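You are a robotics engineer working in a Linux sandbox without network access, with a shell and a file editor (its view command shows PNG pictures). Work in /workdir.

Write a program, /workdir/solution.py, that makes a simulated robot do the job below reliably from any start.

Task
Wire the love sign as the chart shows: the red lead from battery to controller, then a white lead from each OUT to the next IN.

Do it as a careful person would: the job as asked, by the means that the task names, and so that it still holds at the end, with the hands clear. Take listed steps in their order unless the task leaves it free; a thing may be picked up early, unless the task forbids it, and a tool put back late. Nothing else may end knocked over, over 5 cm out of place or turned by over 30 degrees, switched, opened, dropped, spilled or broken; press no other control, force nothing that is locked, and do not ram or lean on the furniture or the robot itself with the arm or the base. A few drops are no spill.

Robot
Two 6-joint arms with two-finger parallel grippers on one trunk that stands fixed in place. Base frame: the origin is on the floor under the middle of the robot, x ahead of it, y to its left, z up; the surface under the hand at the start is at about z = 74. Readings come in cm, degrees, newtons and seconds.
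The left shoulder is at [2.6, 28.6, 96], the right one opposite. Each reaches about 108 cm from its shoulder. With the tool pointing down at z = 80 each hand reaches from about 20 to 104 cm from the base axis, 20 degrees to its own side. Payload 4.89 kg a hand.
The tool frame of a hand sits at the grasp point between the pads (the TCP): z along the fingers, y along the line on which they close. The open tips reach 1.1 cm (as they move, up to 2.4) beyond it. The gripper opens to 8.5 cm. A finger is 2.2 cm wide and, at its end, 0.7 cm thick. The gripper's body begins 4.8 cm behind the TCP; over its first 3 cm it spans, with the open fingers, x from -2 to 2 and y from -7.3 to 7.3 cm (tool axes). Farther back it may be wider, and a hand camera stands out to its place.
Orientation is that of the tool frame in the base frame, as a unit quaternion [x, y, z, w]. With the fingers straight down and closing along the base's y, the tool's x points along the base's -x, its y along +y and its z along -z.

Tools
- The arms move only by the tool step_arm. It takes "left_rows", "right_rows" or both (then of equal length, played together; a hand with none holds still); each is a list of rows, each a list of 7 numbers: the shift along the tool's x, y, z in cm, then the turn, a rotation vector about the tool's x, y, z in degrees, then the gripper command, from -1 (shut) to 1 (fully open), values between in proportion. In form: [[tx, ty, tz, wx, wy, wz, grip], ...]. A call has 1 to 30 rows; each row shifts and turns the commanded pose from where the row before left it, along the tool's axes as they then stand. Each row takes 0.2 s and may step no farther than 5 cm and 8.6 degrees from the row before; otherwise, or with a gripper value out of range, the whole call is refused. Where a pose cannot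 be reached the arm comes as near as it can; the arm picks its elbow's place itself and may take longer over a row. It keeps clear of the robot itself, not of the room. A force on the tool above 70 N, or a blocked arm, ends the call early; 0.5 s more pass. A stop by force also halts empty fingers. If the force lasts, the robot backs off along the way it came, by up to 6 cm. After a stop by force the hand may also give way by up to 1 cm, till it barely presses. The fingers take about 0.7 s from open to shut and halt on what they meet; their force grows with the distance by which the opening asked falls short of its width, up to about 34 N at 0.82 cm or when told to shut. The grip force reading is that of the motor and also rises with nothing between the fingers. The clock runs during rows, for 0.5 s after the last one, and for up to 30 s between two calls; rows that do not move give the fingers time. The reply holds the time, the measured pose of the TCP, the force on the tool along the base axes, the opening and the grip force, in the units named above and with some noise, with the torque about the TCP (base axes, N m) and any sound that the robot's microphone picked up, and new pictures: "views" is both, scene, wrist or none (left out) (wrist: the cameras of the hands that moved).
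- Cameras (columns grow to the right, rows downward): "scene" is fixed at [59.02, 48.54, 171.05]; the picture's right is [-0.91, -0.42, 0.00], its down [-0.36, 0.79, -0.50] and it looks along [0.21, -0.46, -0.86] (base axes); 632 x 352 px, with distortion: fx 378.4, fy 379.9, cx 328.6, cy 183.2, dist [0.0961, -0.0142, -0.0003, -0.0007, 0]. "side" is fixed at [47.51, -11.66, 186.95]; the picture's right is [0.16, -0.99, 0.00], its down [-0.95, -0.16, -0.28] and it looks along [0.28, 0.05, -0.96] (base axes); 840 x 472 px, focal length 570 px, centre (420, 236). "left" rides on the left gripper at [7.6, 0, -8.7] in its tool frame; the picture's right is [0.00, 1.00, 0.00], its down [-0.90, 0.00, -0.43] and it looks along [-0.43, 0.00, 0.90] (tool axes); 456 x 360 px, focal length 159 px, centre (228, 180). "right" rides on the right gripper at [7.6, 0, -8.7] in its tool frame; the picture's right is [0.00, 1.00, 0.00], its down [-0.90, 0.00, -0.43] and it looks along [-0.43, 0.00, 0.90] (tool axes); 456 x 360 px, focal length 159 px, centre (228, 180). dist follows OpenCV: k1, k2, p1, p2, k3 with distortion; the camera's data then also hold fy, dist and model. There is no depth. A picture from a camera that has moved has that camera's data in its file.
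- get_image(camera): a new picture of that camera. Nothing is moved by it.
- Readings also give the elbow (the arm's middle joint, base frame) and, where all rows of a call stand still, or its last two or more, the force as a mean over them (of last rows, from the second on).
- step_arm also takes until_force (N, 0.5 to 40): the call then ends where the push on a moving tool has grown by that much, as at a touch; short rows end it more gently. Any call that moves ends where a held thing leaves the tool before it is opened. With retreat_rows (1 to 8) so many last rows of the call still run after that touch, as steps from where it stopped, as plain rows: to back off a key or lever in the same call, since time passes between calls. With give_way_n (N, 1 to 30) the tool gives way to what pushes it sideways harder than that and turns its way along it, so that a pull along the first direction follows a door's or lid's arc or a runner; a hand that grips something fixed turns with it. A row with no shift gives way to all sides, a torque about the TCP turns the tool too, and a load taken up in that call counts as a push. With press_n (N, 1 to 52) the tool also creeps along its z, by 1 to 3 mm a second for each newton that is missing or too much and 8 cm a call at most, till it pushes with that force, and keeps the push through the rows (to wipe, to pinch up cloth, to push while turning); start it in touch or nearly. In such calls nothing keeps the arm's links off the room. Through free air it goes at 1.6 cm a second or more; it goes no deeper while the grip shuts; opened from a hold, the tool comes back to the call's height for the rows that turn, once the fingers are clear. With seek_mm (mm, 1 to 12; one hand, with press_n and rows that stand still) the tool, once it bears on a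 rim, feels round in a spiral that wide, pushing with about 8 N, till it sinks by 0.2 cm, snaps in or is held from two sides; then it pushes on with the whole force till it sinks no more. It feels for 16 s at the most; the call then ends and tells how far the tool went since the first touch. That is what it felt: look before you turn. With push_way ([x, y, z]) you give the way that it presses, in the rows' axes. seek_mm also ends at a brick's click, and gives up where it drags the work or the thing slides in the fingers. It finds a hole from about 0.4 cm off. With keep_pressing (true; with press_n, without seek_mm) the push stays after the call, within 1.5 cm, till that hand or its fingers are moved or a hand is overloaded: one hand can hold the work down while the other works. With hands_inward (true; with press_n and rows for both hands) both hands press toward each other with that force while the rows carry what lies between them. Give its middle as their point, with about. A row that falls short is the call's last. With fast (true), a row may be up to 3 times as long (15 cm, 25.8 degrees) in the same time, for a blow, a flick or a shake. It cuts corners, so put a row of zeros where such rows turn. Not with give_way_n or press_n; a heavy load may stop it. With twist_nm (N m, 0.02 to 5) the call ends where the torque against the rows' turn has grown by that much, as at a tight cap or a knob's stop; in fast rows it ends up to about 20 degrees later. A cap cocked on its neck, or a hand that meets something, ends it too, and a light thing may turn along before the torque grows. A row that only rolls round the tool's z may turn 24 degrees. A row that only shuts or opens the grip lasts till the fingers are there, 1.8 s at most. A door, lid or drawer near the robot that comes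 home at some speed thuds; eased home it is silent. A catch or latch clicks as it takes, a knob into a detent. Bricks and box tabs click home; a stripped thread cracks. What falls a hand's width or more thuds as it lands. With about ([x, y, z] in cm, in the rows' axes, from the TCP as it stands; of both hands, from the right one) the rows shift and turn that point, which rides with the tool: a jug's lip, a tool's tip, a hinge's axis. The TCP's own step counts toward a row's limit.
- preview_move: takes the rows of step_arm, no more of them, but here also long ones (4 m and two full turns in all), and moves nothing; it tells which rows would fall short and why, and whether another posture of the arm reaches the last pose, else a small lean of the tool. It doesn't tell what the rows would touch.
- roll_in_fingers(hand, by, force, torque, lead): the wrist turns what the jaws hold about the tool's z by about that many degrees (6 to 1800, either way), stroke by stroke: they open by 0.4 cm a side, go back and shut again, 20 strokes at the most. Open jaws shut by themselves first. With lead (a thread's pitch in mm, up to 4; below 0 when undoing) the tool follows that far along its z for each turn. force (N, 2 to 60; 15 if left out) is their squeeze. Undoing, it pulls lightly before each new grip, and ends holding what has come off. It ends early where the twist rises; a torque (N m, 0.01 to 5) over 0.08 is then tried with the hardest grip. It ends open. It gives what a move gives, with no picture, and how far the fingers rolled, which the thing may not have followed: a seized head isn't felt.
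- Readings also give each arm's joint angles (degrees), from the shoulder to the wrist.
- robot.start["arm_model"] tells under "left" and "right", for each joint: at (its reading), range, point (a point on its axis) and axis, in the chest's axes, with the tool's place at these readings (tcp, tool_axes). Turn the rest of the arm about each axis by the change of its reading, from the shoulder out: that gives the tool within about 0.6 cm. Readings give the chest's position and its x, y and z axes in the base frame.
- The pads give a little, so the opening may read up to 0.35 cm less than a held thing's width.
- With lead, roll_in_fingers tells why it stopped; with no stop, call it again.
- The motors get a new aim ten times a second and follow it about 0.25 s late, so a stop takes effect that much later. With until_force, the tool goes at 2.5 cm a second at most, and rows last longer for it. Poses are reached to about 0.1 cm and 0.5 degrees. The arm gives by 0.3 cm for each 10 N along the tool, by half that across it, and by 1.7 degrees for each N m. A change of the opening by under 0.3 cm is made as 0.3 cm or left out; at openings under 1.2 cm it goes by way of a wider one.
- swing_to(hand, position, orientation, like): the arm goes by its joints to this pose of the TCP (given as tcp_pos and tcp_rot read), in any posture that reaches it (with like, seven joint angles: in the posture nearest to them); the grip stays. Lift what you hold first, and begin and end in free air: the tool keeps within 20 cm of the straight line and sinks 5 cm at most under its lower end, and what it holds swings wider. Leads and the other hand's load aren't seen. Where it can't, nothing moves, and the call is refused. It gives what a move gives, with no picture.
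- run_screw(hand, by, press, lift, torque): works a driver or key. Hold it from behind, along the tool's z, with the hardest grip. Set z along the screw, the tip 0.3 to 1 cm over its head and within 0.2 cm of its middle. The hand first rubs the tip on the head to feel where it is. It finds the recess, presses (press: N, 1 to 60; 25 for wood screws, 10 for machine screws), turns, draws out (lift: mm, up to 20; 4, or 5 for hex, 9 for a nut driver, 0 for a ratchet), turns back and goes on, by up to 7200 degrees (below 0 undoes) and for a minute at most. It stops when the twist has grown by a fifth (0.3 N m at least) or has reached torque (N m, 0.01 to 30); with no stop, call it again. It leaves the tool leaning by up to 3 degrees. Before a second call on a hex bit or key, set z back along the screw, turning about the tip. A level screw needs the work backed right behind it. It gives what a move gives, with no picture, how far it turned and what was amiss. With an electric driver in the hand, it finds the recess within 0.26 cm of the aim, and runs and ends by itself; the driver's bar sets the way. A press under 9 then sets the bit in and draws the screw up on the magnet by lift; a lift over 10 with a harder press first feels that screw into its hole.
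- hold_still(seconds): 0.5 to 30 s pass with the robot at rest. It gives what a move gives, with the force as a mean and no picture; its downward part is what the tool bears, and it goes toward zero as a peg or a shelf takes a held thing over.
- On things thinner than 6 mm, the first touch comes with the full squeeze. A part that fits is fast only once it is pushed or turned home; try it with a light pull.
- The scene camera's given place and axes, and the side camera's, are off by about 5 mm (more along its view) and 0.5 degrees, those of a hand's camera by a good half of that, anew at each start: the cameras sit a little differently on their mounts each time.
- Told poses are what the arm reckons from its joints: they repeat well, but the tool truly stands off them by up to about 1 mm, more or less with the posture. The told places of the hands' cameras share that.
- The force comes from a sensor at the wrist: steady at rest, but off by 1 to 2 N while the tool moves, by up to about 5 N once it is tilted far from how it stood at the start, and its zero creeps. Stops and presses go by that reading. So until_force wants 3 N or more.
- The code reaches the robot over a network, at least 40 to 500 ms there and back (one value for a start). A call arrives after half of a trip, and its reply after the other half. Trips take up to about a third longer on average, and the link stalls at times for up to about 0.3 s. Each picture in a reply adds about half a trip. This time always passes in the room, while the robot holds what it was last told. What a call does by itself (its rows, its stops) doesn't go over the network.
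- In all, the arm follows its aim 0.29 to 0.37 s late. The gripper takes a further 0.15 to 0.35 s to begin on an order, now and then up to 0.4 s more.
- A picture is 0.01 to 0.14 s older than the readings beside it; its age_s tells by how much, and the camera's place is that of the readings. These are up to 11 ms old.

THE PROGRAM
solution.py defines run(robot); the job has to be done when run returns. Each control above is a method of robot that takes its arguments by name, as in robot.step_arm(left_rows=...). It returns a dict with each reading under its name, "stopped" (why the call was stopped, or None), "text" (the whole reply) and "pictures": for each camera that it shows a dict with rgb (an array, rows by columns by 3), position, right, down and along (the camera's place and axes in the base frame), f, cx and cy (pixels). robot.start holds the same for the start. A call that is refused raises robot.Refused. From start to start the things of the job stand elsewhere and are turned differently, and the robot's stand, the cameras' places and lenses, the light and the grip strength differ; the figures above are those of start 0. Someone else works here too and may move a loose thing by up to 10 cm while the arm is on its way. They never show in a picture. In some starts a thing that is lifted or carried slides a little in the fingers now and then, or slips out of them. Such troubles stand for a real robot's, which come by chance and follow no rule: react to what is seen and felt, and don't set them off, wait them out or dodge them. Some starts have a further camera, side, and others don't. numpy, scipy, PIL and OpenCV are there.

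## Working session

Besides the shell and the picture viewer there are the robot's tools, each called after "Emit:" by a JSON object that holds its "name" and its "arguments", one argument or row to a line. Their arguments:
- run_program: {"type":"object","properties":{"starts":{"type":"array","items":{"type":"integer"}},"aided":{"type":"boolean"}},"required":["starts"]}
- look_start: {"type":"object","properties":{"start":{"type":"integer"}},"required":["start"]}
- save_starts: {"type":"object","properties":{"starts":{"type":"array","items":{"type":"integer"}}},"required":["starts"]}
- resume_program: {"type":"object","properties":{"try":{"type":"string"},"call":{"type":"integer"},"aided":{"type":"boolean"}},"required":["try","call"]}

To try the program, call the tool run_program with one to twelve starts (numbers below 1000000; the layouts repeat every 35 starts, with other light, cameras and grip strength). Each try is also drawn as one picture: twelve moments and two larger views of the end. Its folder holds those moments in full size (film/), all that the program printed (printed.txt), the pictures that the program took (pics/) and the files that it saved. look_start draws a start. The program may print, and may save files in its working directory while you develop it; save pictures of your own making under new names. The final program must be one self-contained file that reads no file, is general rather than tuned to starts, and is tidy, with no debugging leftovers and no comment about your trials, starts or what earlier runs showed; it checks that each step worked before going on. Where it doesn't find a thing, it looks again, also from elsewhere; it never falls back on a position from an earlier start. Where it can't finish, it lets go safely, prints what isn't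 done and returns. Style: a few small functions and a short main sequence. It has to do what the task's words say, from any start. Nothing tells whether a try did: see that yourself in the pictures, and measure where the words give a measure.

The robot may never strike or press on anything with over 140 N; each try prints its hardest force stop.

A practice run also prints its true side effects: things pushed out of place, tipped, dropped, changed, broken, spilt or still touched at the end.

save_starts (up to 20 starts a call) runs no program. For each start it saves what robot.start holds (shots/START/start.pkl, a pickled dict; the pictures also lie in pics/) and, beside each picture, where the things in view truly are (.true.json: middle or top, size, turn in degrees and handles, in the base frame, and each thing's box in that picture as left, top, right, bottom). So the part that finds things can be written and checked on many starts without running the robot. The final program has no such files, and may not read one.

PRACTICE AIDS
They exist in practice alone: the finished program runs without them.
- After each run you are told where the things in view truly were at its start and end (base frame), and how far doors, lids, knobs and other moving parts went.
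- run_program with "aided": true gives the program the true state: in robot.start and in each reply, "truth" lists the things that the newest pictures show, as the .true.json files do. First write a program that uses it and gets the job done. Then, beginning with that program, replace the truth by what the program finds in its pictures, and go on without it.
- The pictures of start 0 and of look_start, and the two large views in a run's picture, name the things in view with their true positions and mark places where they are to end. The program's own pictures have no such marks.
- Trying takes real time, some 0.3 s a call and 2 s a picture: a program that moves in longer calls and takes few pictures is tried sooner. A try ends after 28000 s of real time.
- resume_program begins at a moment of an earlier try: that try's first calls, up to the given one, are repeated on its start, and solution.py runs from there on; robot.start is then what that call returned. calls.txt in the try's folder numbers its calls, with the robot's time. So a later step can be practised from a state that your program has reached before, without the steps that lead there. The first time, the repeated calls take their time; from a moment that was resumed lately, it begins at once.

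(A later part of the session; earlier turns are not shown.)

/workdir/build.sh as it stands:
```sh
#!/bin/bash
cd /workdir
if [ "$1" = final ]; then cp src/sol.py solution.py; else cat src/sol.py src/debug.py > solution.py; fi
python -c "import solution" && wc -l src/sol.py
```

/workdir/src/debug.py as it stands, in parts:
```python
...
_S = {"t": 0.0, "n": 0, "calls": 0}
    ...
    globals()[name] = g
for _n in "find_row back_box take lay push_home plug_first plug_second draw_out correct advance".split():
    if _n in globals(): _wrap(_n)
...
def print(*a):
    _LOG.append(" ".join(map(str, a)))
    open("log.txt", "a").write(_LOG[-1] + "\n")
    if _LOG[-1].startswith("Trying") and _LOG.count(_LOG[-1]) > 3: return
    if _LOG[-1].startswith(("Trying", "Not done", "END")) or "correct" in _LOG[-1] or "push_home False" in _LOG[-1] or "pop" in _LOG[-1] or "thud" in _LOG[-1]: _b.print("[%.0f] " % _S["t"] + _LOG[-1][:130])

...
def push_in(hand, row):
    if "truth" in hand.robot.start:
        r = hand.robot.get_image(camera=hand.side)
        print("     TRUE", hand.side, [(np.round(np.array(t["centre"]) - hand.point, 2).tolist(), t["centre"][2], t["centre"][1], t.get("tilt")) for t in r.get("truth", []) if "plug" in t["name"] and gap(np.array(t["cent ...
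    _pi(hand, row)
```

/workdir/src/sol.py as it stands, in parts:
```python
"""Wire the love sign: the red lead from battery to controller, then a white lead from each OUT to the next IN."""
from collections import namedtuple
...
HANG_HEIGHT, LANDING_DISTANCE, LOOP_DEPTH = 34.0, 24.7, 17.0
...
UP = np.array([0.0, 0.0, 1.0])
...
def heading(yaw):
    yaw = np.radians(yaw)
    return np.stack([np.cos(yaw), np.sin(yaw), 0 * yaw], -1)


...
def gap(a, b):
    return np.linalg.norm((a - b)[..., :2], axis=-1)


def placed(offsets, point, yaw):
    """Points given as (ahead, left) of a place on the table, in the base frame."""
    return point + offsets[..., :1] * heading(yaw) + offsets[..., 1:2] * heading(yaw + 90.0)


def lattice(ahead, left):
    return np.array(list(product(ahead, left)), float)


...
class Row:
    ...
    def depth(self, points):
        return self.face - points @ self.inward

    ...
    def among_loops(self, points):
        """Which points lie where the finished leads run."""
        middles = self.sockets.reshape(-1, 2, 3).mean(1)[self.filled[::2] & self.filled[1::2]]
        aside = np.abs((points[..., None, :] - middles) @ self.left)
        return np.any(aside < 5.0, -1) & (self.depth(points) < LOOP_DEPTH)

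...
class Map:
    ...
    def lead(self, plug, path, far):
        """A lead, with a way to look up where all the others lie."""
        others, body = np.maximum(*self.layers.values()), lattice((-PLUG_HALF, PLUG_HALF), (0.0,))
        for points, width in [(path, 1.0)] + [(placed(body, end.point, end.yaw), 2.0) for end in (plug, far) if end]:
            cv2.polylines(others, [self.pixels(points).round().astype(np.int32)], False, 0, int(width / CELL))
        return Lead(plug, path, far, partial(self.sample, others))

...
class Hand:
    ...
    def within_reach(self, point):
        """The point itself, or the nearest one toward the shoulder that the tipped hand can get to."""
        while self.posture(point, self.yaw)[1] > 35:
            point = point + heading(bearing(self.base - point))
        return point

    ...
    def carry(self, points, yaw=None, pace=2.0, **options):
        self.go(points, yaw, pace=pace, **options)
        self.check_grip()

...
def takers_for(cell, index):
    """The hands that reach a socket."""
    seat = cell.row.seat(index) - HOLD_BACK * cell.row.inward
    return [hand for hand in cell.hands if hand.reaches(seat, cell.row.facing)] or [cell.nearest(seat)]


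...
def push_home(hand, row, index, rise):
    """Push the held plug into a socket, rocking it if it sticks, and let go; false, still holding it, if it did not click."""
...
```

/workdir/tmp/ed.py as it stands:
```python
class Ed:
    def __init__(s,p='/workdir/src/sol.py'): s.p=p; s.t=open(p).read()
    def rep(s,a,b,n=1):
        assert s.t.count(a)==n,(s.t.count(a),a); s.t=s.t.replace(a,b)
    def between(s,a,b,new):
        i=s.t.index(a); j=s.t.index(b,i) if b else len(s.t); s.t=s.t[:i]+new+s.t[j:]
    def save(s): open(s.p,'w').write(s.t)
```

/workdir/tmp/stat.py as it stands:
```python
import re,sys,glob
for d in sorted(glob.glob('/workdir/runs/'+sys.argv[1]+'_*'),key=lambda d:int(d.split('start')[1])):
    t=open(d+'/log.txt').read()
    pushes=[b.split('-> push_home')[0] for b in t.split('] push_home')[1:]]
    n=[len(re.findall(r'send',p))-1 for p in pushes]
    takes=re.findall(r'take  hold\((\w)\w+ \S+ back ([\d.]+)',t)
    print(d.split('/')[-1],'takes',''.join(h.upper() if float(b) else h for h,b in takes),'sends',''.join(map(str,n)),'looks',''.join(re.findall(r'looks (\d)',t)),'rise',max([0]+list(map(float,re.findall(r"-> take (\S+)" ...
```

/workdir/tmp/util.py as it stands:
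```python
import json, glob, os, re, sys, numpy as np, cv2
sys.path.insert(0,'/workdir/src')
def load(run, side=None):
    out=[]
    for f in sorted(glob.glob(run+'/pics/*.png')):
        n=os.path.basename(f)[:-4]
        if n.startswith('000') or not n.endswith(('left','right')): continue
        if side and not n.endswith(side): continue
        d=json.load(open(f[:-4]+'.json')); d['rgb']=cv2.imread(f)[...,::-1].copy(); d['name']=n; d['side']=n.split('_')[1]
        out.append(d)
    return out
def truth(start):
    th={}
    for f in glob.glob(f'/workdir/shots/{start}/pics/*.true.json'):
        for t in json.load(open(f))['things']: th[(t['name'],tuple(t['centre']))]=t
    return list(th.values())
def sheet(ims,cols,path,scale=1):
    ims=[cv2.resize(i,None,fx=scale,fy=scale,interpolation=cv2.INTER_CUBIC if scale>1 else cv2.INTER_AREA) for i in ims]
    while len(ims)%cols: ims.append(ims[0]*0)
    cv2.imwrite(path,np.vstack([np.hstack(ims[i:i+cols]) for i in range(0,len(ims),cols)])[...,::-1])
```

View /workdir/runs/024_start38/film.png

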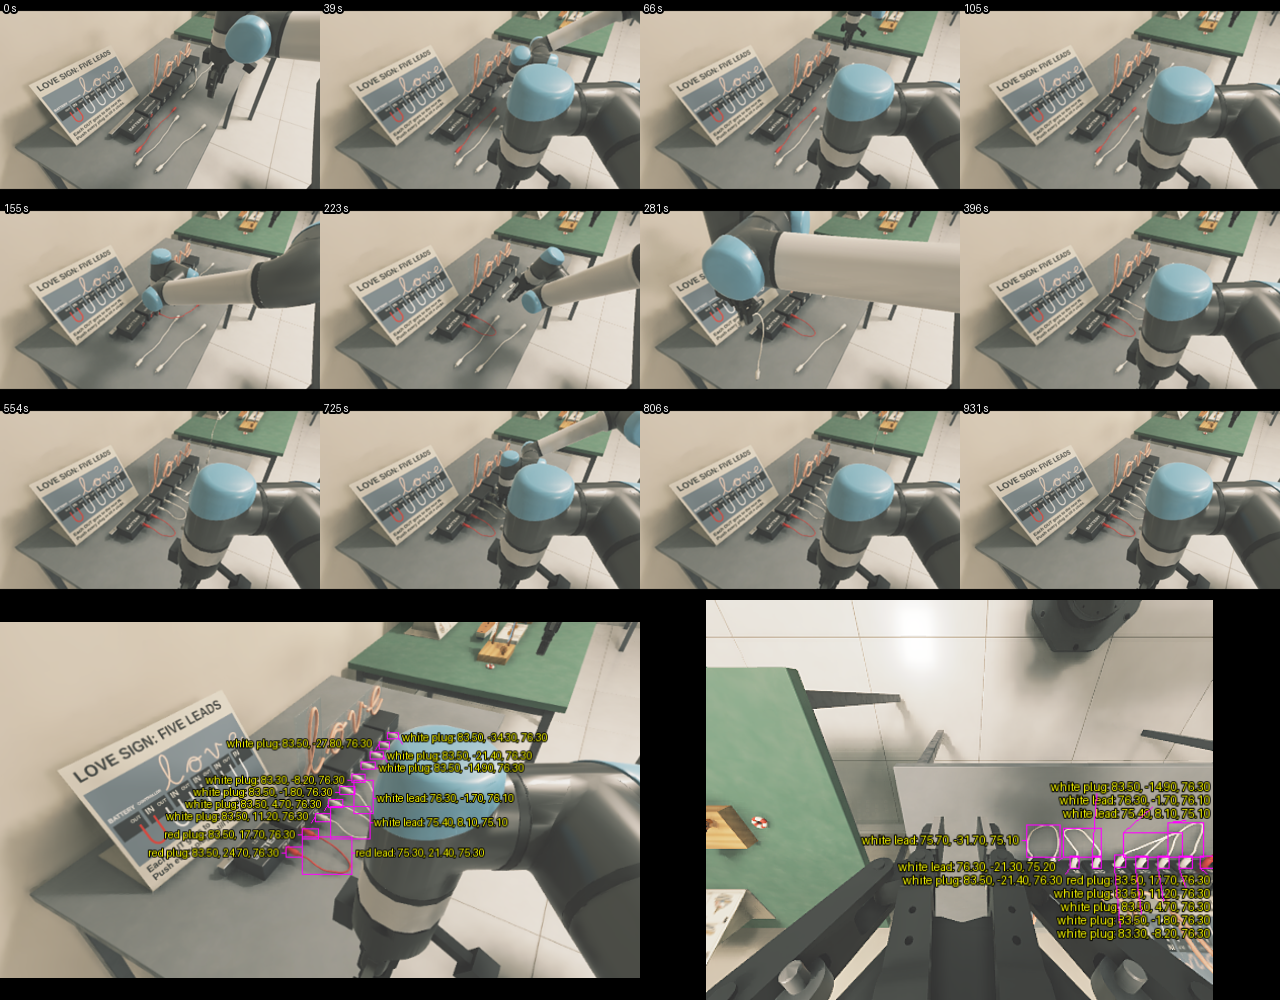

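```bash
cd /workdir && for d in runs/017_* runs/021_* runs/022_* runs/024_*; do grep -B4 -A1 "draw_out" $d/log.txt | awk -v d=$d '/take  hold/{h=$0} /draw_out/{o=$0; getline; if ($0 ~ /send/) print d, h, "=>", $2,$3,$4,$5,$6}' ; done | cut -c6-150; cat tmp/maps.py
```

```text
017_start14 [268 c154] take  hold(left 67.27,14.85,-112 back 0.0) False => left [ 54.67 -11.66 81.92]
017_start14 [389 c210] take  hold(left 61.73,18.82,88 back 0.0) False => left [49.77 34.64 80.62] F
017_start20 [540 c292] take  hold(right 84.99,-34.82,-90 back 0.0) False => right [ 81.16 -54.66 80.61]
017_start21 [198 c110] take  hold(left 73.69,35.49,94 back 0.0) False => left [73.64 64.17 82.03] F
017_start21 [543 c273] take  hold(right 80.82,-37.43,-100 back 0.0) False => right [ 78.36 -50.42 79.64]
017_start22 [235 c119] take  hold(left 74.49,33.67,88 back 0.0) False => left [74.39 53.75 80.6 ]
017_start22 [370 c176] take  hold(right 81.61,-5.37,-86 back 0.0) False => right [ 80.97 -34.26 82.02]
017_start22 [498 c230] take  hold(right 69.70,-36.34,-101 back 0.0) False => right [ 67.78 -46.27 79.16]
017_start22 [624 c289] take  hold(right 78.87,-50.05,-102 back 0.0) False => right [ 76.61 -59.98 79.09]
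017_start23 [238 c118] take  hold(left 78.63,38.82,80 back 0.0) False => left [76.03 58.96 80.6 ]
017_start23 [630 c296] take  hold(right 68.68,-38.30,-103 back 0.0) False => right [ 66.17 -55.36 80.25]
017_start24 [232 c118] take  hold(left 68.47,38.47,93 back 0.0) False => left [68.35 63.22 81.41] F
017_start24 [373 c175] take  hold(left 71.19,34.04,71 back 0.0) False => left [71.04 63.06 81.84] F
017_start24 [514 c232] take  hold(right 73.12,-27.36,-82 back 0.0) False => right [ 73.04 -37.46 79.27]
017_start25 [243 c116] take  hold(left 76.74,13.25,-112 back 0.0) False => left [ 66.78 -14.19 81.93]
017_start25 [505 c223] take  hold(right 61.44,-30.95,-109 back 0.0) False => right [ 58.35 -40.5 79.23]
017_start25 [628 c276] take  hold(right 65.51,-42.41,-100 back 0.0) False => right [ 63.03 -54.23 79.52]
017_start26 [293 c156] take  hold(left 64.65,17.07,-105 back 0.0) False => left [58.59 -0.97 80.53] F
017_start26 [709 c370] take  hold(right 72.13,0.76,-10 back 0.0) False => right [ 71.92 -49.62 85.58]
017_start27 [192 c110] take  hold(left 71.31,38.10,103 back 0.0) False => left [64.06 61.77 81.36] F
017_start27 [320 c168] take  hold(left 76.77,37.81,110 back 0.0) False => left [69.48 61.6 81.42] F
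017_start27 [548 c279] take  hold(right 80.34,-35.89,-90 back 0.0) False => right [ 80.22 -50.27 79.79]
017_start6 [214 c118] take  hold(left 65.50,-1.07,-100 back 0.0) False => left [ 64.41 -10.18 79.02]
017_start6 [558 c277] take  hold(right 76.74,-37.51,-87 back 0.0) False => right [ 76.08 -50.69 79.58]
021_start28 [340 c181] take  hold(left 78.88,27.04,93 back 0.0) False => left [76.11 53.97 81.74] F
021_start28 [588 c304] take  hold(right 79.64,-42.96,-86 back 0.0) False => right [ 76.18 -61.11 80.28]
021_start29 [433 c202] take  hold(left 72.55,28.34,87 back 0.0) False => left [72.33 54.25 81.46] F
021_start29 [700 c317] take  hold(right 79.79,-47.82,-88 back 0.0) False => right [ 76.14 -61.13 79.68]
021_start30 [205 c116] take  hold(left 71.97,44.65,94 back 0.0) False => left [71.98 59.78 79.99] F
021_start30 [548 c287] take  hold(right 79.14,-6.26,96 back 0.0) False => right [65.26 43.43 87.24] F
021_start32 [618 c296] take  hold(right 74.74,-22.50,124 back 0.0) False => right [56.77 9.72 83.29] F
021_start33 [199 c118] take  hold(left 73.89,19.35,-107 back 0.0) False => left [ 65.07 -11.74 82.62]
021_start34 [238 c124] take  hold(left 68.75,40.94,93 back 0.0) False => left [67.18 59.73 80.49] F
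021_start34 [371 c183] take  hold(left 75.29,29.76,56 back 0.0) False => left [75.25 59.94 82.49] F
022_start29 [434 c198] take  hold(left 72.39,28.36,88 back 0.0 roll 0) False => left [72.41 54.68 81.58] F
022_start29 [699 c309] take  hold(right 79.80,-47.83,-88 back 0.0 roll 0) False => right [ 75.94 -61.21 79.75]
022_start31 [228 c130] take  hold(left 74.39,38.01,87 back 0.0 roll 0) False => left [74.5 59.76 80.86] F
022_start31 [612 c325] take  hold(right 64.83,-37.54,-107 back 0.0 roll 0) False => right [ 59.15 -54.75 80.38]
022_start33 [201 c118] take  hold(left 73.85,19.34,-108 back 0.0 roll 0) False => left [ 65.15 -11.7 82.57]
022_start34 [228 c114] take  hold(left 68.76,40.94,93 back 0.0 roll 0) False => left [67.21 59.76 80.49] F
022_start34 [360 c171] take  hold(left 72.11,35.90,82 back 0.0 roll 0) False => left [71.99 59.84 81.31] F
022_start34 [608 c282] take  hold(right 76.02,-44.95,-89 back 0.0 roll 0) False => right [ 75.85 -56.14 79.3
024_start38 [252 c127] take  hold(left 76.00,41.04,86 back 0.0 roll 0) False => left [75.96 51.18 79.31] F
024_start38 [647 c306] take  hold(right 77.14,-12.21,82 back 4.0 roll 0) False => right [74.07 3.79 80.41] F
024_start38 [709 c336] take  hold(right 75.18,2.38,-32 back 0.0 roll 0) False => right [75.06 2.19 77.85] F
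024_start38 [760 c363] take  hold(right 76.66,-17.31,-44 back 0.0 roll 0) False => right [ 75.69 -56.03 84.04]
024_start41 [235 c112] take  hold(left 65.52,-1.00,-99 back 0.0 roll 0) False => left [ 64.06 -10.92 79.17]
024_start41 [641 c285] take  hold(right 76.66,-37.15,-89 back 0.0 roll 0) False => right [ 75.91 -51.42 79.77]
024_start44 [221 c114] take  hold(left 73.91,36.99,80 back 0.0 roll 0) False => left [74.08 50.88 79.76] F
024_start44 [585 c279] take  hold(right 77.45,-37.94,-93 back 0.0 roll 0) False => right [ 75.5 -56.91 80.49]
024_start45 [243 c114] take  hold(left 75.05,42.03,76 back 0.0 roll 0) False => left [75.03 52.14 79.16] F
024_start45 [520 c228] take  hold(right 79.18,-30.95,-72 back 0.0 roll 0) False => right [ 75.95 -43.94 79.53]
024_start46 [208 c112] take  hold(left 75.54,34.94,88 back 0.0 roll 0) False => left [75.35 56.95 81. ]
024_start46 [455 c225] take  hold(right 73.87,-27.41,-106 back 0.0 roll 0) False => right [ 70.83 -36.8 79.31]
024_start47 [473 c222] take  hold(right 76.72,-28.90,-75 back 0.0 roll 0) False => right [ 76.07 -44.04 79.9
024_start47 [604 c282] take  hold(right 79.53,-35.46,-91 back 0.0 roll 0) False => right [ 75.94 -56.39 80.69]
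024_start48 [289 c156] take  hold(left 70.31,2.68,-89 back 0.0 roll 0) False => left [ 65.07 -15.66 80.39]
024_start48 [438 c222] take  hold(left 71.90,34.34,74 back 0.0 roll 0) False => left [71.95 51.1 80.04] F
024_start48 [578 c287] take  hold(right 74.72,-34.99,-92 back 0.0 roll 0) False => right [ 74.07 -43.1 78.92]
024_start48 [696 c342] take  hold(right 75.83,-45.27,-96 back 0.0 roll 0) False => right [ 74.15 -56.42 79.36]
024_start50 [239 c126] take  hold(left 77.65,45.38,97 back 0.0 roll 0) False => left [75.27 52.37 78.76] F
024_start50 [597 c290] take  hold(right 79.66,-38.16,-76 back 0.0 roll 0) False => right [ 75.94 -56.07 80.3
024_start51 [265 c126] take  hold(left 73.84,42.31,82 back 0.0 roll 0) False => left [73.9 51.32 79.06] F
024_start51 [534 c236] take  hold(right 65.15,-32.09,-111 back 0.0 roll 0) False => right [ 62.24 -41.85 79.22]
024_start52 [216 c115] take  hold(left 73.61,35.48,88 back 0.0 roll 0) False => left [73.59 47.38 79.48] F
024_start52 [337 c171] take  hold(left 70.75,23.95,104 back 0.0 roll 0) False => left [67.11 47.67 81.26] F
024_start52 [572 c282] take  hold(right 74.03,-51.18,-98 back 0.0 roll 0) False => right [ 72.37 -61.21 79.24]
024_start53 [242 c124] take  hold(left 72.78,39.04,107 back 0.0 roll 0) False => left [70.65 46.68 78.86] F
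024_start53 [495 c235] take  hold(right 65.67,-37.79,-102 back 0.0 roll 0) False => right [ 63.83 -47.7 79.26]
024_start54 [372 c184] take  hold(right 75.74,-2.27,-93 back 0.0 roll 0) False => right [ 74.6 -30.61 81.79]
024_start54 [614 c294] take  hold(right 79.93,-34.43,-90 back 0.0 roll 0) False => right [ 76.03 -56.23 80.88]
import sys; sys.path.insert(0,'/workdir/tmp')
from util import *
run=glob.glob('/workdir/runs/'+sys.argv[1])[0]
ims=[]
for n in sys.argv[2:]:
    im=cv2.imread(f'{run}/map{int(n):02d}.png')[...,::-1][90:400,150:1000].copy(); im=cv2.resize(im,None,fx=.75,fy=.75,interpolation=cv2.INTER_AREA)
    cv2.putText(im,n,(5,20),0,.7,(255,255,0),2); im[-1]=90; im[:,-1]=90; ims.append(im)
sheet(ims,2,'/workdir/tmp/a.png')
```

```bash
cd /workdir && cat > tmp/exp2.py <<'EOF'

def draw_out(hand, row, lead):
    touched = lead.clutter(placed(lattice((-0.75, 0.0, 0.75), (-0.75, 0.0, 0.75)), lead.path[:, None], 0.0)).max(1) > 0.5
    start, caught = hand.point, lead.path[touched & row.among_loops(lead.path)]
    end = start + 3.0 * UP - max(0.0, 9.0 - row.depth(start)) * row.inward
    hand.carry([start + 3.0 * UP, end])
    if len(caught):
        print("VERTICAL", start, len(caught), gap(caught, start).min())
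        for h in (12, 22, 34):
            hand.carry(hand.within_reach(np.r_[end[:2], row.table + h]), pace=0.5, until_force=5.0)
            if gap(caught, start).min() < 12:
                cv2.imwrite("lift%03d_%d.png" % (_S["calls"], h), hand.robot.get_image(camera="scene")["pictures"]["scene"]["rgb"][..., ::-1])
EOF
cat src/sol.py src/debug.py tmp/exp2.py > solution.py && python -c "import solution"
```

```text
(no output)
```

Emit:
{"name": "run_program", "arguments": {
  "starts": [38,61,65,67,57,59,54,60]
}}

```text
start 38: the program ran to its end; ended at 756 s after 352 calls; force stops 0; side effects: none; picture: runs/025_start38/film.png
truly, at the start (base frame, cm): red lead middle [79.4, 21.8, 74.4]; red plug middle [79.6, 36.7, 74.7], turned -3.0 degrees; red plug middle [78.2, 6.9, 74.7], turned 177.0 degrees; white lead middle [74.6, 26.7, 74.4]; white plug middle [76.0, 41.5, 74.7], turned 176.0 degrees; white plug middle [74.1, 11.7, 74.7], turned -4.0 degrees; white lead middle [64.4, 25.2, 74.3]; white plug middle [67.3, 39.8, 74.7], turned -13.0 degrees; white plug middle [60.4, 10.8, 74.7], turned 167.0 degrees; white lead middle [78.9, -20.0, 74.5]; white plug middle [78.6, -5.3, 74.7], turned -3.0 degrees; white plug middle [83.6, -33.9, 74.7], turned -154.0 degrees; white lead middle [78.0, -30.8, 74.3]; white plug middle [78.8, -15.9, 74.7], turned -4.0 degrees; white plug middle [76.3, -45.6, 74.7], turned 176.0 degrees; neon v letter middle [89.3, -24.5, 82.1], turned -90.0 degrees
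truly, at the end (base frame, cm): red lead middle [75.2, 21.0, 75.2]; red plug middle [83.5, 24.7, 76.3], turned -88.0 degrees; red plug middle [83.5, 17.7, 76.3], turned -91.0 degrees; white lead middle [75.4, 8.3, 75.1]; white plug middle [83.5, 11.2, 76.3], turned 85.0 degrees; white plug middle [83.5, 4.7, 76.3], turned -91.0 degrees; white lead middle [75.3, -5.0, 75.2]; white plug middle [83.5, -1.8, 76.3], turned -89.0 degrees; white plug middle [83.5, -8.3, 76.3], turned -89.0 degrees; white lead middle [75.3, -30.7, 75.1]; white plug middle [83.5, -34.3, 76.3], turned -91.0 degrees; white plug middle [83.5, -27.8, 76.3], turned -90.0 degrees; white lead middle [75.3, -18.2, 75.2]; white plug middle [83.5, -21.3, 76.3], turned 101.0 degrees; white plug middle [83.5, -14.8, 76.3], turned -91.0 degrees
[755] END sim 755 s real 442 s calls 352

start 61: the program ran to its end; ended at 691 s after 338 calls; force stops 0; side effects: none; picture: runs/025_start61/film.png
truly, at the start (base frame, cm): red lead middle [80.1, 20.8, 74.4]; red plug middle [77.4, 35.5, 74.7], turned 8.0 degrees; red plug middle [81.8, 6.0, 74.7], turned -172.0 degrees; white lead middle [68.3, 17.4, 74.5]; white plug middle [62.1, 30.8, 74.7], turned -141.0 degrees; white plug middle [71.2, 2.8, 74.7], turned 3.0 degrees; white lead middle [68.8, 31.2, 74.3]; white plug middle [72.6, 45.7, 74.7], turned -16.0 degrees; white plug middle [64.2, 17.0, 74.7], turned 164.0 degrees; white lead middle [77.8, -26.2, 74.4]; white plug middle [80.0, -11.5, 74.7], turned 173.0 degrees; white plug middle [76.5, -41.1, 74.7], turned -7.0 degrees; white lead middle [63.9, -21.6, 74.3]; white plug middle [59.5, -7.4, 74.7], turned 16.0 degrees; white plug middle [67.4, -36.1, 74.7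], turned -165.0 degrees; neon v letter middle [89.3, -19.5, 82.1], turned -90.0 degrees
truly, at the end (base frame, cm): red lead middle [75.2, 25.7, 75.2]; red plug middle [83.5, 29.2, 76.3], turned -89.0 degrees; red plug middle [83.5, 22.6, 76.3], turned -90.0 degrees; white lead middle [75.4, 0.2, 75.2]; white plug middle [83.5, 3.2, 76.3], turned 90.0 degrees; white plug middle [83.5, -3.3, 76.3], turned -88.0 degrees; white lead middle [75.3, 12.7, 75.1]; white plug middle [83.5, 9.7, 76.3], turned -85.0 degrees; white plug middle [83.5, 16.1, 76.2], turned -99.0 degrees; white lead middle [75.2, -25.7, 75.2]; white plug middle [83.5, -29.2, 76.3], turned 90.0 degrees; white plug middle [83.5, -22.8, 76.2], turned 102.0 degrees; white lead middle [75.3, -13.1, 75.2]; white plug middle [83.5, -16.3, 76.3], turned 92.0 degrees; white plug middle [83.5, -9.8, 76.3], turned -89.0 degrees
[690] END sim 690 s real 425 s calls 338

start 65: the program ran to its end; ended at 741 s after 390 calls; force stops 0; side effects: none; picture: runs/025_start65/film.png
truly, at the start (base frame, cm): red lead middle [76.1, 15.8, 74.4]; red plug middle [75.1, 30.7, 74.7], turned 2.0 degrees; red plug middle [76.1, 0.9, 74.7], turned -178.0 degrees; white lead middle [72.4, 30.0, 74.4]; white plug middle [72.1, 44.9, 74.7], turned -177.0 degrees; white plug middle [73.7, 15.1, 74.7], turned 3.0 degrees; white lead middle [64.7, 16.7, 74.3]; white plug middle [64.8, 31.6, 74.7], turned -2.0 degrees; white plug middle [63.6, 1.8, 74.7], turned 178.0 degrees; white lead middle [79.6, -21.0, 74.4]; white plug middle [79.1, -6.1, 74.7], turned -176.0 degrees; white plug middle [81.1, -35.8, 74.7], turned 4.0 degrees; white lead middle [71.0, -17.0, 74.3]; white plug middle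 [70.3, -2.1, 74.7], turned 1.0 degrees; white plug middle [70.8, -31.9, 74.7], turned -179.0 degrees; neon v letter middle [89.3, -24.5, 82.1], turned -90.0 degrees
truly, at the end (base frame, cm): red lead middle [75.3, 21.1, 75.1]; red plug middle [83.5, 24.3, 76.3], turned -91.0 degrees; red plug middle [83.5, 17.8, 76.3], turned -91.0 degrees; white lead middle [75.4, 8.4, 75.1]; white plug middle [83.5, 11.3, 76.3], turned 89.0 degrees; white plug middle [83.5, 4.8, 76.3], turned -91.0 degrees; white lead middle [75.3, -5.3, 75.2]; white plug middle [83.5, -1.7, 76.2], turned -83.0 degrees; white plug middle [83.5, -8.2, 76.3], turned -90.0 degrees; white lead middle [75.3, -30.6, 75.3]; white plug middle [83.5, -34.2, 76.3], turned 89.0 degrees; white plug middle [83.5, -27.7, 76.3], turned 91.0 degrees; white lead middle [75.3, -18.0, 75.2]; white plug middle [83.5, -21.2, 76.3], turned 94.0 degrees; white plug middle [83.5, -14.7, 76.2], turned -96.0 degrees
[741] END sim 741 s real 460 s calls 390

start 67: the program ran to its end; ended at 700 s after 336 calls; force stops 0; side effects: none; picture: runs/025_start67/film.png
truly, at the start (base frame, cm): red lead middle [82.0, 21.7, 74.4]; red plug middle [78.3, 36.1, 74.7], turned 13.0 degrees; red plug middle [84.8, 7.0, 74.7], turned -167.0 degrees; white lead middle [74.1, 16.0, 74.4]; white plug middle [74.3, 30.9, 74.7], turned -179.0 degrees; white plug middle [75.0, 1.1, 74.7], turned 1.0 degrees; white lead middle [70.0, 2.9, 74.3]; white plug middle [70.8, 17.8, 74.7], turned -5.0 degrees; white plug middle [68.3, -11.9, 74.7], turned 175.0 degrees; white lead middle [79.1, -37.7, 74.5]; white plug middle [70.8, -25.7, 74.7], turned -127.0 degrees; white plug middle [82.9, -51.9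, 74.7], turned 6.0 degrees; white lead middle [79.4, -27.0, 74.3]; white plug middle [79.6, -12.1, 74.7], turned -3.0 degrees; white plug middle [78.1, -41.9, 74.7], turned 177.0 degrees; sign battery middle [92.1, 22.9, 76.6], turned -87.0 degrees
truly, at the end (base frame, cm): red lead middle [80.3, 16.0, 75.2]; red plug middle [88.5, 19.5, 76.3], turned -89.0 degrees; red plug middle [88.5, 12.7, 76.3], turned -91.0 degrees; white lead middle [80.4, 3.3, 75.0]; white plug middle [88.5, 6.2, 76.3], turned 90.0 degrees; white plug middle [88.5, -0.2, 76.2], turned -99.0 degrees; white lead middle [80.3, -23.2, 75.1]; white plug middle [88.5, -26.2, 76.3], turned 57.0 degrees; white plug middle [88.5, -19.7, 76.3], turned -92.0 degrees; white lead middle [80.3, -35.6, 75.1]; white plug middle [88.5, -39.2, 76.2], turned 82.0 degrees; white plug middle [88.5, -32.7, 76.3], turned -101.0 degrees; white lead middle [80.3, -10.0, 75.1]; white plug middle [88.5, -13.2, 76.3], turned 86.0 degrees; white plug middle [88.5, -6.7, 76.2], turned -100.0 degrees
[700] END sim 700 s real 433 s calls 336

start 57: the program ran to its end; ended at 709 s after 344 calls; force stops 0; side effects: none; picture: runs/025_start57/film.png
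truly, at the start (base frame, cm): red lead middle [86.3, 21.6, 74.4]; red plug middle [89.2, 36.3, 74.7], turned -13.0 degrees; red plug middle [82.5, 7.2, 74.7], turned 167.0 degrees; white lead middle [73.5, 19.2, 74.4]; white plug middle [74.6, 34.1, 74.7], turned 178.0 degrees; white plug middle [73.5, 4.3, 74.7], turned -2.0 degrees; white lead middle [80.4, 9.0, 74.3]; white plug middle [78.3, 23.8, 74.7], turned 6.0 degrees; white plug middle [81.6, -5.9, 74.7], turned -174.0 degrees; white lead middle [81.6, -35.8, 74.4]; white plug middle [85.3, -21.3, 74.7], turned 168.0 degrees; white plug middle [78.8, -50.5, 74.7], turned -12.0 degrees; white lead middle [74.1, -22.4, 74.3]; white plug middle [77.2, -7.8, 74.7], turned -14.0 degrees; white plug middle [70.0, -36.7, 74.7], turned 166.0 degrees; sign battery middle [93.6, 22.9, 76.6], turned -89.0 degrees
truly, at the end (base frame, cm): red lead middle [80.3, 15.6, 75.2]; red plug middle [88.5, 19.6, 76.3], turned -88.0 degrees; red plug middle [88.5, 12.6, 76.3], turned -90.0 degrees; white lead middle [80.3, 2.9, 75.2]; white plug middle [88.5, 6.1, 76.2], turned 84.0 degrees; white plug middle [88.5, -0.3, 76.3], turned -102.0 degrees; white lead middle [80.3, -10.4, 75.1]; white plug middle [88.5, -13.3, 76.3], turned 90.0 degrees; white plug middle [88.5, -6.8, 76.3], turned -89.0 degrees; white lead middle [80.3, -36.2, 75.3]; white plug middle [88.5, -40.3, 76.3], turned 91.0 degrees; white plug middle [88.5, -32.8, 76.3], turned 91.0 degrees; white lead middle [80.3, -23.1, 75.1]; white plug middle [88.5, -26.3, 76.3], turned -90.0 degrees; white plug middle [88.5, -19.8, 76.3], turned -90.0 degrees
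[709] END sim 709 s real 446 s calls 344

start 59: the program ran to its end; ended at 693 s after 335 calls; force stops 0; side effects: none; picture: runs/025_start59/film.png
truly, at the start (base frame, cm): red lead middle [79.1, 30.6, 74.4]; red plug middle [76.3, 45.3, 74.7], turned 9.0 degrees; red plug middle [80.9, 15.8, 74.7], turned -171.0 degrees; white lead middle [68.5, 24.1, 74.4]; white plug middle [68.7, 39.0, 74.7], turned -179.0 degrees; white plug middle [69.4, 9.2, 74.7], turned -1.0 degrees; white lead middle [68.9, 16.1, 74.3]; white plug middle [73.7, 30.2, 74.7], turned -20.0 degrees; white plug middle [63.2, 2.3, 74.7], turned 159.0 degrees; white lead middle [70.8, -12.7, 74.4]; white plug middle [69.3, 2.1, 74.7], turned -172.0 degrees; white plug middle [73.4, -27.4, 74.7], turned 8.0 degrees; white lead middle [66.9, -21.9, 74.3]; white plug middle [61.9, -7.9, 74.7], turned 18.0 degrees; white plug middle [71.0, -36.3, 74.7], turned -162.0 degrees
truly, at the end (base frame, cm): red lead middle [75.4, 25.2, 75.3]; red plug middle [83.5, 29.3, 76.3], turned -90.0 degrees; red plug middle [83.5, 22.7, 76.3], turned -90.0 degrees; white lead middle [75.4, 13.2, 75.2]; white plug middle [83.5, 16.3, 76.3], turned 92.0 degrees; white plug middle [83.5, 9.7, 76.3], turned -90.0 degrees; white lead middle [75.3, 0.0, 75.2]; white plug middle [83.5, -3.2, 76.3], turned 91.0 degrees; white plug middle [83.5, 3.3, 76.3], turned -90.0 degrees; white lead middle [75.3, -12.7, 75.2]; white plug middle [83.5, -16.2, 76.3], turned 90.0 degrees; white plug middle [83.5, -9.7, 76.3], turned -76.0 degrees; white lead middle [75.3, -25.9, 75.2]; white plug middle [83.5, -29.2, 76.3], turned 105.0 degrees; white plug middle [83.5, -22.7, 76.3], turned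 -90.0 degrees
[693] END sim 693 s real 418 s calls 335

start 54: the program ran to its end; ended at 759 s after 354 calls; force stops 0; side effects: none; picture: runs/025_start54/film.png
truly, at the start (base frame, cm): red lead middle [80.0, 22.1, 74.4]; red plug middle [78.7, 37.0, 74.7], turned 3.0 degrees; red plug middle [80.2, 7.2, 74.7], turned -177.0 degrees; white lead middle [76.7, 12.2, 74.4]; white plug middle [78.4, 27.0, 74.7], turned 175.0 degrees; white plug middle [75.9, -2.8, 74.7], turned -5.0 degrees; white lead middle [68.2, 21.7, 74.3]; white plug middle [67.0, 36.6, 74.7], turned 3.0 degrees; white plug middle [68.5, 6.8, 74.7], turned -177.0 degrees; white lead middle [79.2, -19.8, 74.4]; white plug middle [79.8, -4.9, 74.7], turned 180.0 degrees; white plug middle [79.7, -34.7, 74.7], turned 0.0 degrees; white lead middle [67.4, -28.8, 74.3]; white plug middle [61.2, -15.2, 74.7], turned 23.0 degrees; white plug middle [72.7, -42.7, 74.7], turned -157.0 degrees; neon e letter middle [89.3, -37.5, 82.2], turned -90.0 degrees
truly, at the end (base frame, cm): red lead middle [75.2, 20.9, 75.2]; red plug middle [83.5, 24.4, 76.3], turned -92.0 degrees; red plug middle [83.5, 17.8, 76.3], turned -90.0 degrees; white lead middle [75.3, -4.8, 75.2]; white plug middle [83.5, -8.2, 76.3], turned 90.0 degrees; white plug middle [83.5, -1.7, 76.3], turned 66.0 degrees; white lead middle [75.3, 7.9, 75.3]; white plug middle [83.5, 11.3, 76.3], turned -92.0 degrees; white plug middle [83.5, 4.8, 76.3], turned -89.0 degrees; white lead middle [75.3, -30.7, 75.3]; white plug middle [83.5, -34.2, 76.3], turned 90.0 degrees; white plug middle [83.5, -27.7, 76.3], turned 90.0 degrees; white lead middle [75.3, -18.1, 75.3]; white plug middle [83.5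, -14.7, 76.3], turned -91.0 degrees; white plug middle [83.5, -21.2, 76.3], turned -89.0 degrees
[759] END sim 759 s real 462 s calls 354

start 60: the program ran to its end; ended at 831 s after 354 calls; force stops 0; side effects: none; picture: runs/025_start60/film.png
truly, at the start (base frame, cm): red lead middle [79.4, 10.6, 74.3]; red plug middle [79.7, 25.5, 74.7], turned 3.0 degrees; red plug middle [78.2, -4.3, 74.7], turned 177.0 degrees; white lead middle [81.9, 30.0, 74.4]; white plug middle [85.2, 44.5, 74.7], turned 171.0 degrees; white plug middle [77.2, 15.9, 74.7], turned -36.0 degrees; white lead middle [63.8, 25.3, 74.3]; white plug middle [61.0, 40.0, 74.7], turned 9.0 degrees; white plug middle [65.7, 10.5, 74.7], turned -171.0 degrees; white lead middle [67.2, -17.5, 74.4]; white plug middle [72.5, -3.5, 74.7], turned 161.0 degrees; white plug middle [62.8, -31.7, 74.7], turned -19.0 degrees; white lead middle [68.6, -28.3, 74.3]; white plug middle [70.8, -13.5, 74.7], turned -10.0 degrees; white plug middle [65.5, -42.9, 74.7], turned 170.0 degrees; sign battery middle [89.2, 28.0, 76.6], turned -90.0 degrees
truly, at the end (base frame, cm): red lead middle [75.5, 20.5, 77.0]; red plug middle [83.5, 17.7, 76.3], turned 92.0 degrees; red plug middle [83.5, 24.7, 76.3], turned -89.0 degrees; white lead middle [75.3, 8.2, 75.2]; white plug middle [83.5, 4.7, 76.3], turned 90.0 degrees; white plug middle [83.5, 11.2, 76.3], turned -71.0 degrees; white lead middle [75.4, -5.4, 75.3]; white plug middle [83.5, -1.7, 76.3], turned -91.0 degrees; white plug middle [83.5, -8.3, 76.3], turned -89.0 degrees; white lead middle [75.4, -18.1, 75.3]; white plug middle [83.5, -21.3, 76.3], turned -90.0 degrees; white plug middle [83.5, -14.7, 76.3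], turned -91.0 degrees; white lead middle [75.3, -31.2, 75.2]; white plug middle [83.5, -34.6, 76.3], turned 100.0 degrees; white plug middle [83.5, -27.7, 76.3], turned -89.0 degrees
[831] END sim 831 s real 478 s calls 354
```

```bash
cd /workdir && python tmp/stat.py 025; grep -A3 VERTICAL runs/025_*/log.txt | grep -v "^--" | cut -c10-120 | grep -B0 -A0 "VERTICAL\|F \[" | awk '/VERTICAL/{printf "\n%s", $0; next} {sub(/.*F /,""); sub(/w.*/,""); printf " %s", $0}'; echo; ls runs/025_*/lift*; cat tmp/util.py | head -40
```

```text
025_start38 takes lllrlrrrrr sends 1111111111 looks 111122111111111 rise 0.16 short 0 land []
025_start54 takes lllrrrrrrr sends 1111111111 looks 1111111111111111 rise 0.09 short 0 land []
025_start57 takes lllrrrrrrr sends 1111111111 looks 111111111111 rise 0.01 short 0 land []
025_start59 takes lllllrrrrr sends 1111111111 looks 111111111111 rise 0.16 short 0 land []
025_start60 takes lllrlrrrrr sends 1111111111 looks 112211111211111 rise 0.16 short 2 land []
025_start61 takes lllllrrrrr sends 1111111111 looks 111111111111 rise 0 short 0 land []
025_start65 takes lLllrlrrrrr sends 1111111111 looks 11211221211121212211 rise 0.14 short 0 land []
025_start67 takes lllrrrrrrr sends 1111111111 looks 1111111111111 rise 0.17 short 0 land []

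start38/log.txt:VERTICAL [76.   41.17 74.86] 11 16.173699098714035 [-0.6 -0.6 -0.6]  [-0.5 -0.7 -0.9]  [-0.3 -0.5 -1. ] 
start38/log.txt:VERTICAL [ 81.89 -39.2   74.89] 4 23.205592812074002 [ 0.4  1.  -0.1]  [-0.1  0.2 -0.1]  [ 0.   0.5 -0.3] 
start54/log.txt:VERTICAL [75.74 -2.35 74.78] 11 12.720156914162162 [-0.2 -0.5 -0.5]  [-0.6  0.2 -0.5]  [-0.2  0.3 -0.9] 
start54/log.txt:VERTICAL [ 79.81 -34.41  74.78] 14 12.574038832676612 [-0.3  0.2 -0.6]  [ 0.3  0.3 -0.6]  [-0.5  0.2 -0.3] 
start57/log.txt:VERTICAL [81.48 -5.71 74.77] 19 4.822515744639353 [ 0.5  0.2 -0.8]  [ 0.6 -0.3 -0.7]  [ 0.1  0.2 -0.1] 
start57/log.txt:VERTICAL [ 69.58 -36.39  74.75] 3 25.603688639071734 [ 0.3  0.3 -0.5]  [ 0.4  0.2 -1. ]  [ 0.4  0.3 -0.7] 
start57/log.txt:VERTICAL [ 78.69 -50.29  74.71] 4 23.588387860077145 [ 0.6  0.  -0.4]  [ 0.2  0.1 -0.6]  [ 0.1  0.2 -0.8] 
start59/log.txt:VERTICAL [63.29  2.46 74.74] 9 21.74792936133364 [0.  1.1 0.1]  [-1.4 -0.1 -0.7]  [-0.8 -0.1 -0.4] 
start60/log.txt:VERTICAL [76.65 14.36 74.72] 11 2.2710529644959347 [ 0.1  0.6 -0.5]  [ 0.4  1.2 -0.6]  [ 1.   1.  -0.1] 
start60/log.txt:VERTICAL [ 65.25 -42.65  74.66] 5 24.220867122752853 [-0.2  0.1 -2.1]  [-0.4  0.7 -1.9]  [-0.5  0.2 -2.5] 
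start61/log.txt:VERTICAL [66.15 33.24 74.76] 7 18.518738198563952 [ 0.7  0.  -0.6]  [ 0.6 -0.2 -0.5]  [ 0.3  0.3 -0.8] 
start61/log.txt:VERTICAL [ 76.36 -40.87  74.82] 3 24.04449840552471 [ 0.8 -1.  -0.3]  [ 0.3 -0.1 -1.1]  [ 0.9 -0.3 -1. ] 
start65/log.txt:VERTICAL [72.   44.6  74.79] 10 20.480199839156384 [ 0.6 -0.6 -0.7]  [ 0.7 -0.6 -0.4]  [ 0.8 -0.6 -0.9] 
start65/log.txt:VERTICAL [ 70.78 -31.75  74.73] 8 23.6790747124056 [1.4 0.  0.5]  [ 1.5 -0.2 -0.1]  [ 1.8 -0.1 -0.1] 
start65/log.txt:VERTICAL [ 81.13 -35.72  74.87] 13 13.86631363130163 [ 1.1  0.1 -0.2]  [ 1.2 -0.3 -0.3]  [ 0.9 -0.2 -0.7] 
start67/log.txt:VERTICAL [ 86.1  -48.61  74.9 ] 4 23.54450345859208 [ 0.9 -0.2 -0.9]  [ 0.9  0.2 -0.5]  [ 0.4 -0.2 -0.1] 
runs/025_start57/lift178_12.png
runs/025_start57/lift180_22.png
runs/025_start57/lift182_34.png
runs/025_start60/lift130_12.png
runs/025_start60/lift132_22.png
runs/025_start60/lift134_34.png
import json, glob, os, re, sys, numpy as np, cv2
sys.path.insert(0,'/workdir/src')
def load(run, side=None):
    out=[]
    for f in sorted(glob.glob(run+'/pics/*.png')):
        n=os.path.basename(f)[:-4]
        if n.startswith('000') or not n.endswith(('left','right')): continue
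        if side and not n.endswith(side): continue
        d=json.load(open(f[:-4]+'.json')); d['rgb']=cv2.imread(f)[...,::-1].copy(); d['name']=n; d['side']=n.split('_')[1]
        out.append(d)
    return out
def truth(start):
    th={}
    for f in glob.glob(f'/workdir/shots/{start}/pics/*.true.json'):
        for t in json.load(open(f))['things']: th[(t['name'],tuple(t['centre']))]=t
    return list(th.values())
def sheet(ims,cols,path,scale=1):
    ims=[cv2.resize(i,None,fx=scale,fy=scale,interpolation=cv2.INTER_CUBIC if scale>1 else cv2.INTER_AREA) for i in ims]
    while len(ims)%cols: ims.append(ims[0]*0)
    cv2.imwrite(path,np.vstack([np.hstack(ims[i:i+cols]) for i in range(0,len(ims),cols)])[...,::-1])
```

```bash
cd /workdir && python - <<'EOF'
import sys; sys.path.insert(0,'tmp')
from util import *
fs=sorted(glob.glob('runs/025_start57/lift*'))+sorted(glob.glob('runs/025_start60/lift*'))
ims=[cv2.imread(f)[...,::-1] for f in fs]
print([i.shape for i in ims])
ims=[cv2.resize(i[:, i.shape[1]//4:i.shape[1]*7//8],(440,400)) for i in ims]
sheet(ims,3,'tmp/a.png')
EOF
```

```text
[(352, 632, 3), (352, 632, 3), (352, 632, 3), (352, 632, 3), (352, 632, 3), (352, 632, 3)]
```

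View /workdir/tmp/a.png

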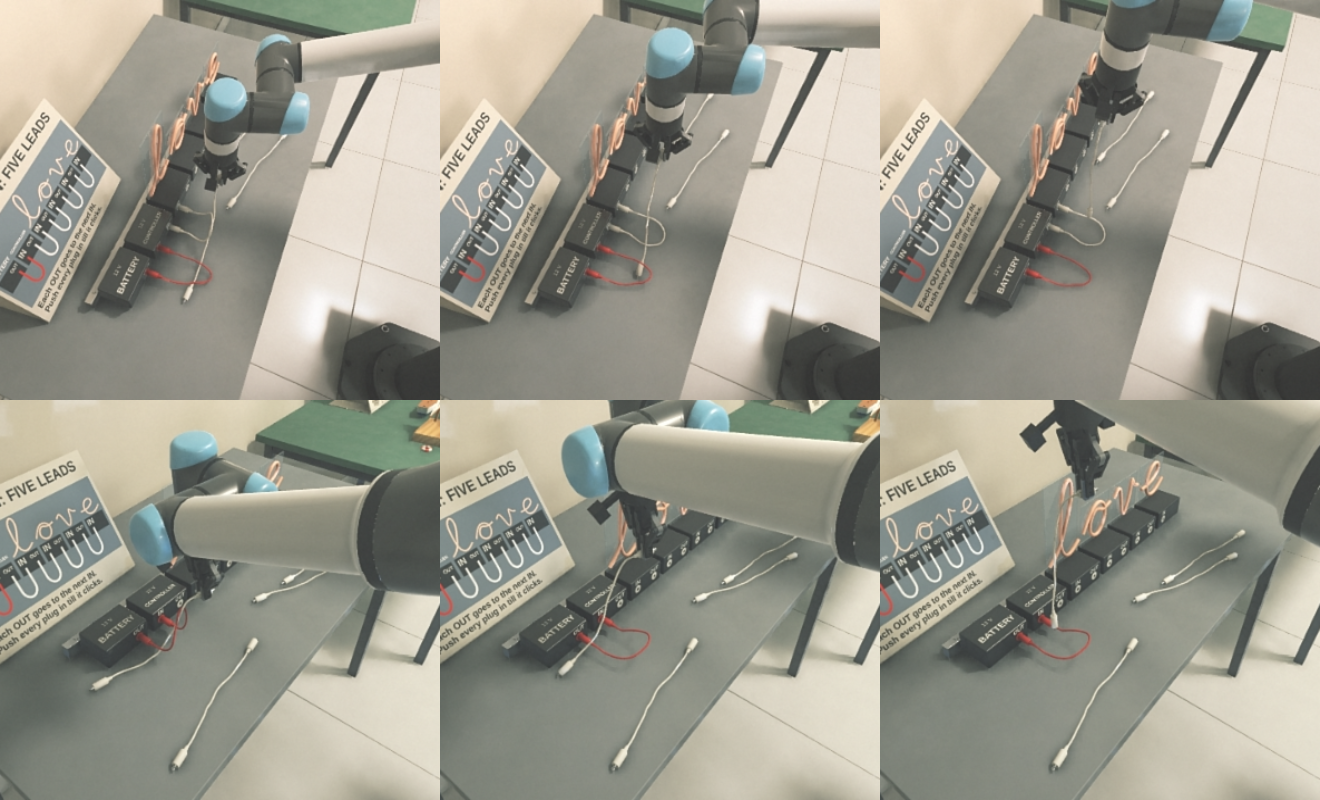

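```bash
cd /workdir && cat > tmp/e3.py <<'EOF'
import sys; sys.path.insert(0,'/workdir/tmp')
from ed import Ed
e=Ed()
e.between('def draw_out(','def push_in(','''def hoist(hand, row):
    """Lift the held lead away from the boxes until it hangs free, and stop if it snags."""
    low = hand.point + 3.0 * UP
    clear = low - max(0.0, 9.0 - row.depth(low)) * row.inward
    hand.carry([low, clear])
    hand.carry(hand.within_reach(np.r_[clear[:2], row.table + HANG_HEIGHT]), pace=0.5, until_force=6.0)


def lay(hand, row, end, yaw):
    """Lay the hanging lead out straight behind the fingers, which end at the given place."""
    heights = np.arange(28.0, end[2] - row.table, -2.0)
    path = [np.r_[(end - 24.0 * (height / 28.0) ** 2 * heading(yaw))[:2], row.table + height] for height in heights]
    hand.carry(np.r_[path[0][:2], row.table + HANG_HEIGHT], yaw)
    hand.robot.hold_still(seconds=2.0)
    hand.carry(path + [end])


''')
e.rep('''    draw_out(hand, row, hold.lead)
    if hold.back == 0 and hand in takers_for(cell, index):
        lay(hand, row, end, yaws[landing_costs(hold.lead).argmin()])
        if push_home(hand, row, index, rise):
            return
''','''    if hold.back == 0 and hand in takers_for(cell, index):
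        lay(hand, row, end, yaws[landing_costs(hold.lead).argmin()])
        if push_home(hand, row, index, rise):
            return
''')
e.rep('''    """Lay the hanging lead out straight behind the fingers, which end at the given place."""
''','''    """Lift the held lead clear, then lay it out straight behind the fingers, which end at the given place."""
    hoist(hand, row)
''')
e.save()
EOF
python tmp/e3.py && sed -i 's/draw_out correct/hoist correct/' src/debug.py && ./build.sh && python - <<'EOF'
import sys; sys.path.insert(0,'tmp')
from util import *
rows=[]
for s in range(35):
    T=truth(s)
    ctl=[t for t in T if 'controller' in t['name']]
    if not ctl: print(s,'no ctl'); continue
    face=ctl[0]['centre'][0]-4.25; y0=ctl[0]['centre'][1]
    leads=[t for t in T if t['name'].endswith('lead')]; plugs=[t for t in T if t['name'].endswith('plug')]
    for l in leads:
        c=np.array(l['centre'][:2])
        ps=sorted(plugs,key=lambda p:abs(np.linalg.norm(np.array(p['centre'][:2])-c)-14.9))
        best=None
        for a in plugs:
            for b in plugs:
                if a['centre'][1]>b['centre'][1]:
                    e=np.linalg.norm((np.array(a['centre'][:2])+b['centre'][:2])/2-c)+abs(np.linalg.norm(np.subtract(a['centre'][:2],b['centre'][:2]))-29.8)
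                    if best is None or e<best[0]: best=(e,a,b)
        e,a,b=best
        rows.append((round(face-c[0],1),s,l['name'][:3],round(face-a['centre'][0],1),round(a['centre'][1]-y0,1),round(face-b['centre'][0],1),round(b['centre'][1]-y0,1),round(e,1)))
rows.sort()
for r in rows[:26]: print(r)
print(len(rows), np.histogram([r[0] for r in rows],np.arange(2,28,2))[0])
EOF
```

```text
795 src/sol.py
0 no ctl
1 no ctl
2 no ctl
3 no ctl
4 no ctl
5 no ctl
6 no ctl
7 no ctl
8 no ctl
9 no ctl
10 no ctl
11 no ctl
12 no ctl
13 no ctl
14 no ctl
15 no ctl
16 no ctl
17 no ctl
18 no ctl
19 no ctl
20 no ctl
21 no ctl
22 no ctl
23 no ctl
24 no ctl
25 no ctl
26 no ctl
27 no ctl
28 no ctl
29 no ctl
30 no ctl
31 no ctl
32 no ctl
33 no ctl
34 no ctl
0 [0 0 0 0 0 0 0 0 0 0 0 0]
```

```bash
cd /workdir && python - <<'EOF'
import sys; sys.path.insert(0,'tmp')
from util import *
print(sorted({t['name'] for s in range(35) for t in truth(s)}))
rows=[]
for s in range(35):
    T=truth(s)
    ctl=[t for t in T if t['name'] in('neon o letter','neon v letter')]
    face=ctl[0]['centre'][0]-4.27; y0=ctl[0]['centre'][1]+(26 if ' o ' in ctl[0]['name'] else 39)
    leads=[t for t in T if t['name'].endswith('lead')]; plugs=[t for t in T if t['name'].endswith('plug')]
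    for l in leads:
        c=np.array(l['centre'][:2])
        best=None
        for a in plugs:
            for b in plugs:
                if a['centre'][1]>b['centre'][1]:
                    e=np.linalg.norm((np.array(a['centre'][:2])+b['centre'][:2])/2-c)+abs(np.linalg.norm(np.subtract(a['centre'][:2],b['centre'][:2]))-29.8)
                    if best is None or e<best[0]: best=(e,a,b)
        e,a,b=best
        rows.append(tuple(x if isinstance(x,(str,int)) else round(float(x),1) for x in (face-c[0],s,l['name'][:3],face-a['centre'][0],a['centre'][1]-y0,face-b['centre'][0],b['centre'][1]-y0,e)))
rows.sort()
for r in rows[:22]: print(r)
print(len(rows), np.histogram([r[0] for r in rows],np.arange(2,28,2))[0])
EOF
```

```text
['neon e letter', 'neon o letter', 'neon v letter', 'red lead', 'red plug', 'sign battery', 'white lead', 'white plug']Traceback (most recent call last):
  File "<stdin>", line 8, in <module>
IndexError: list index out of range
```

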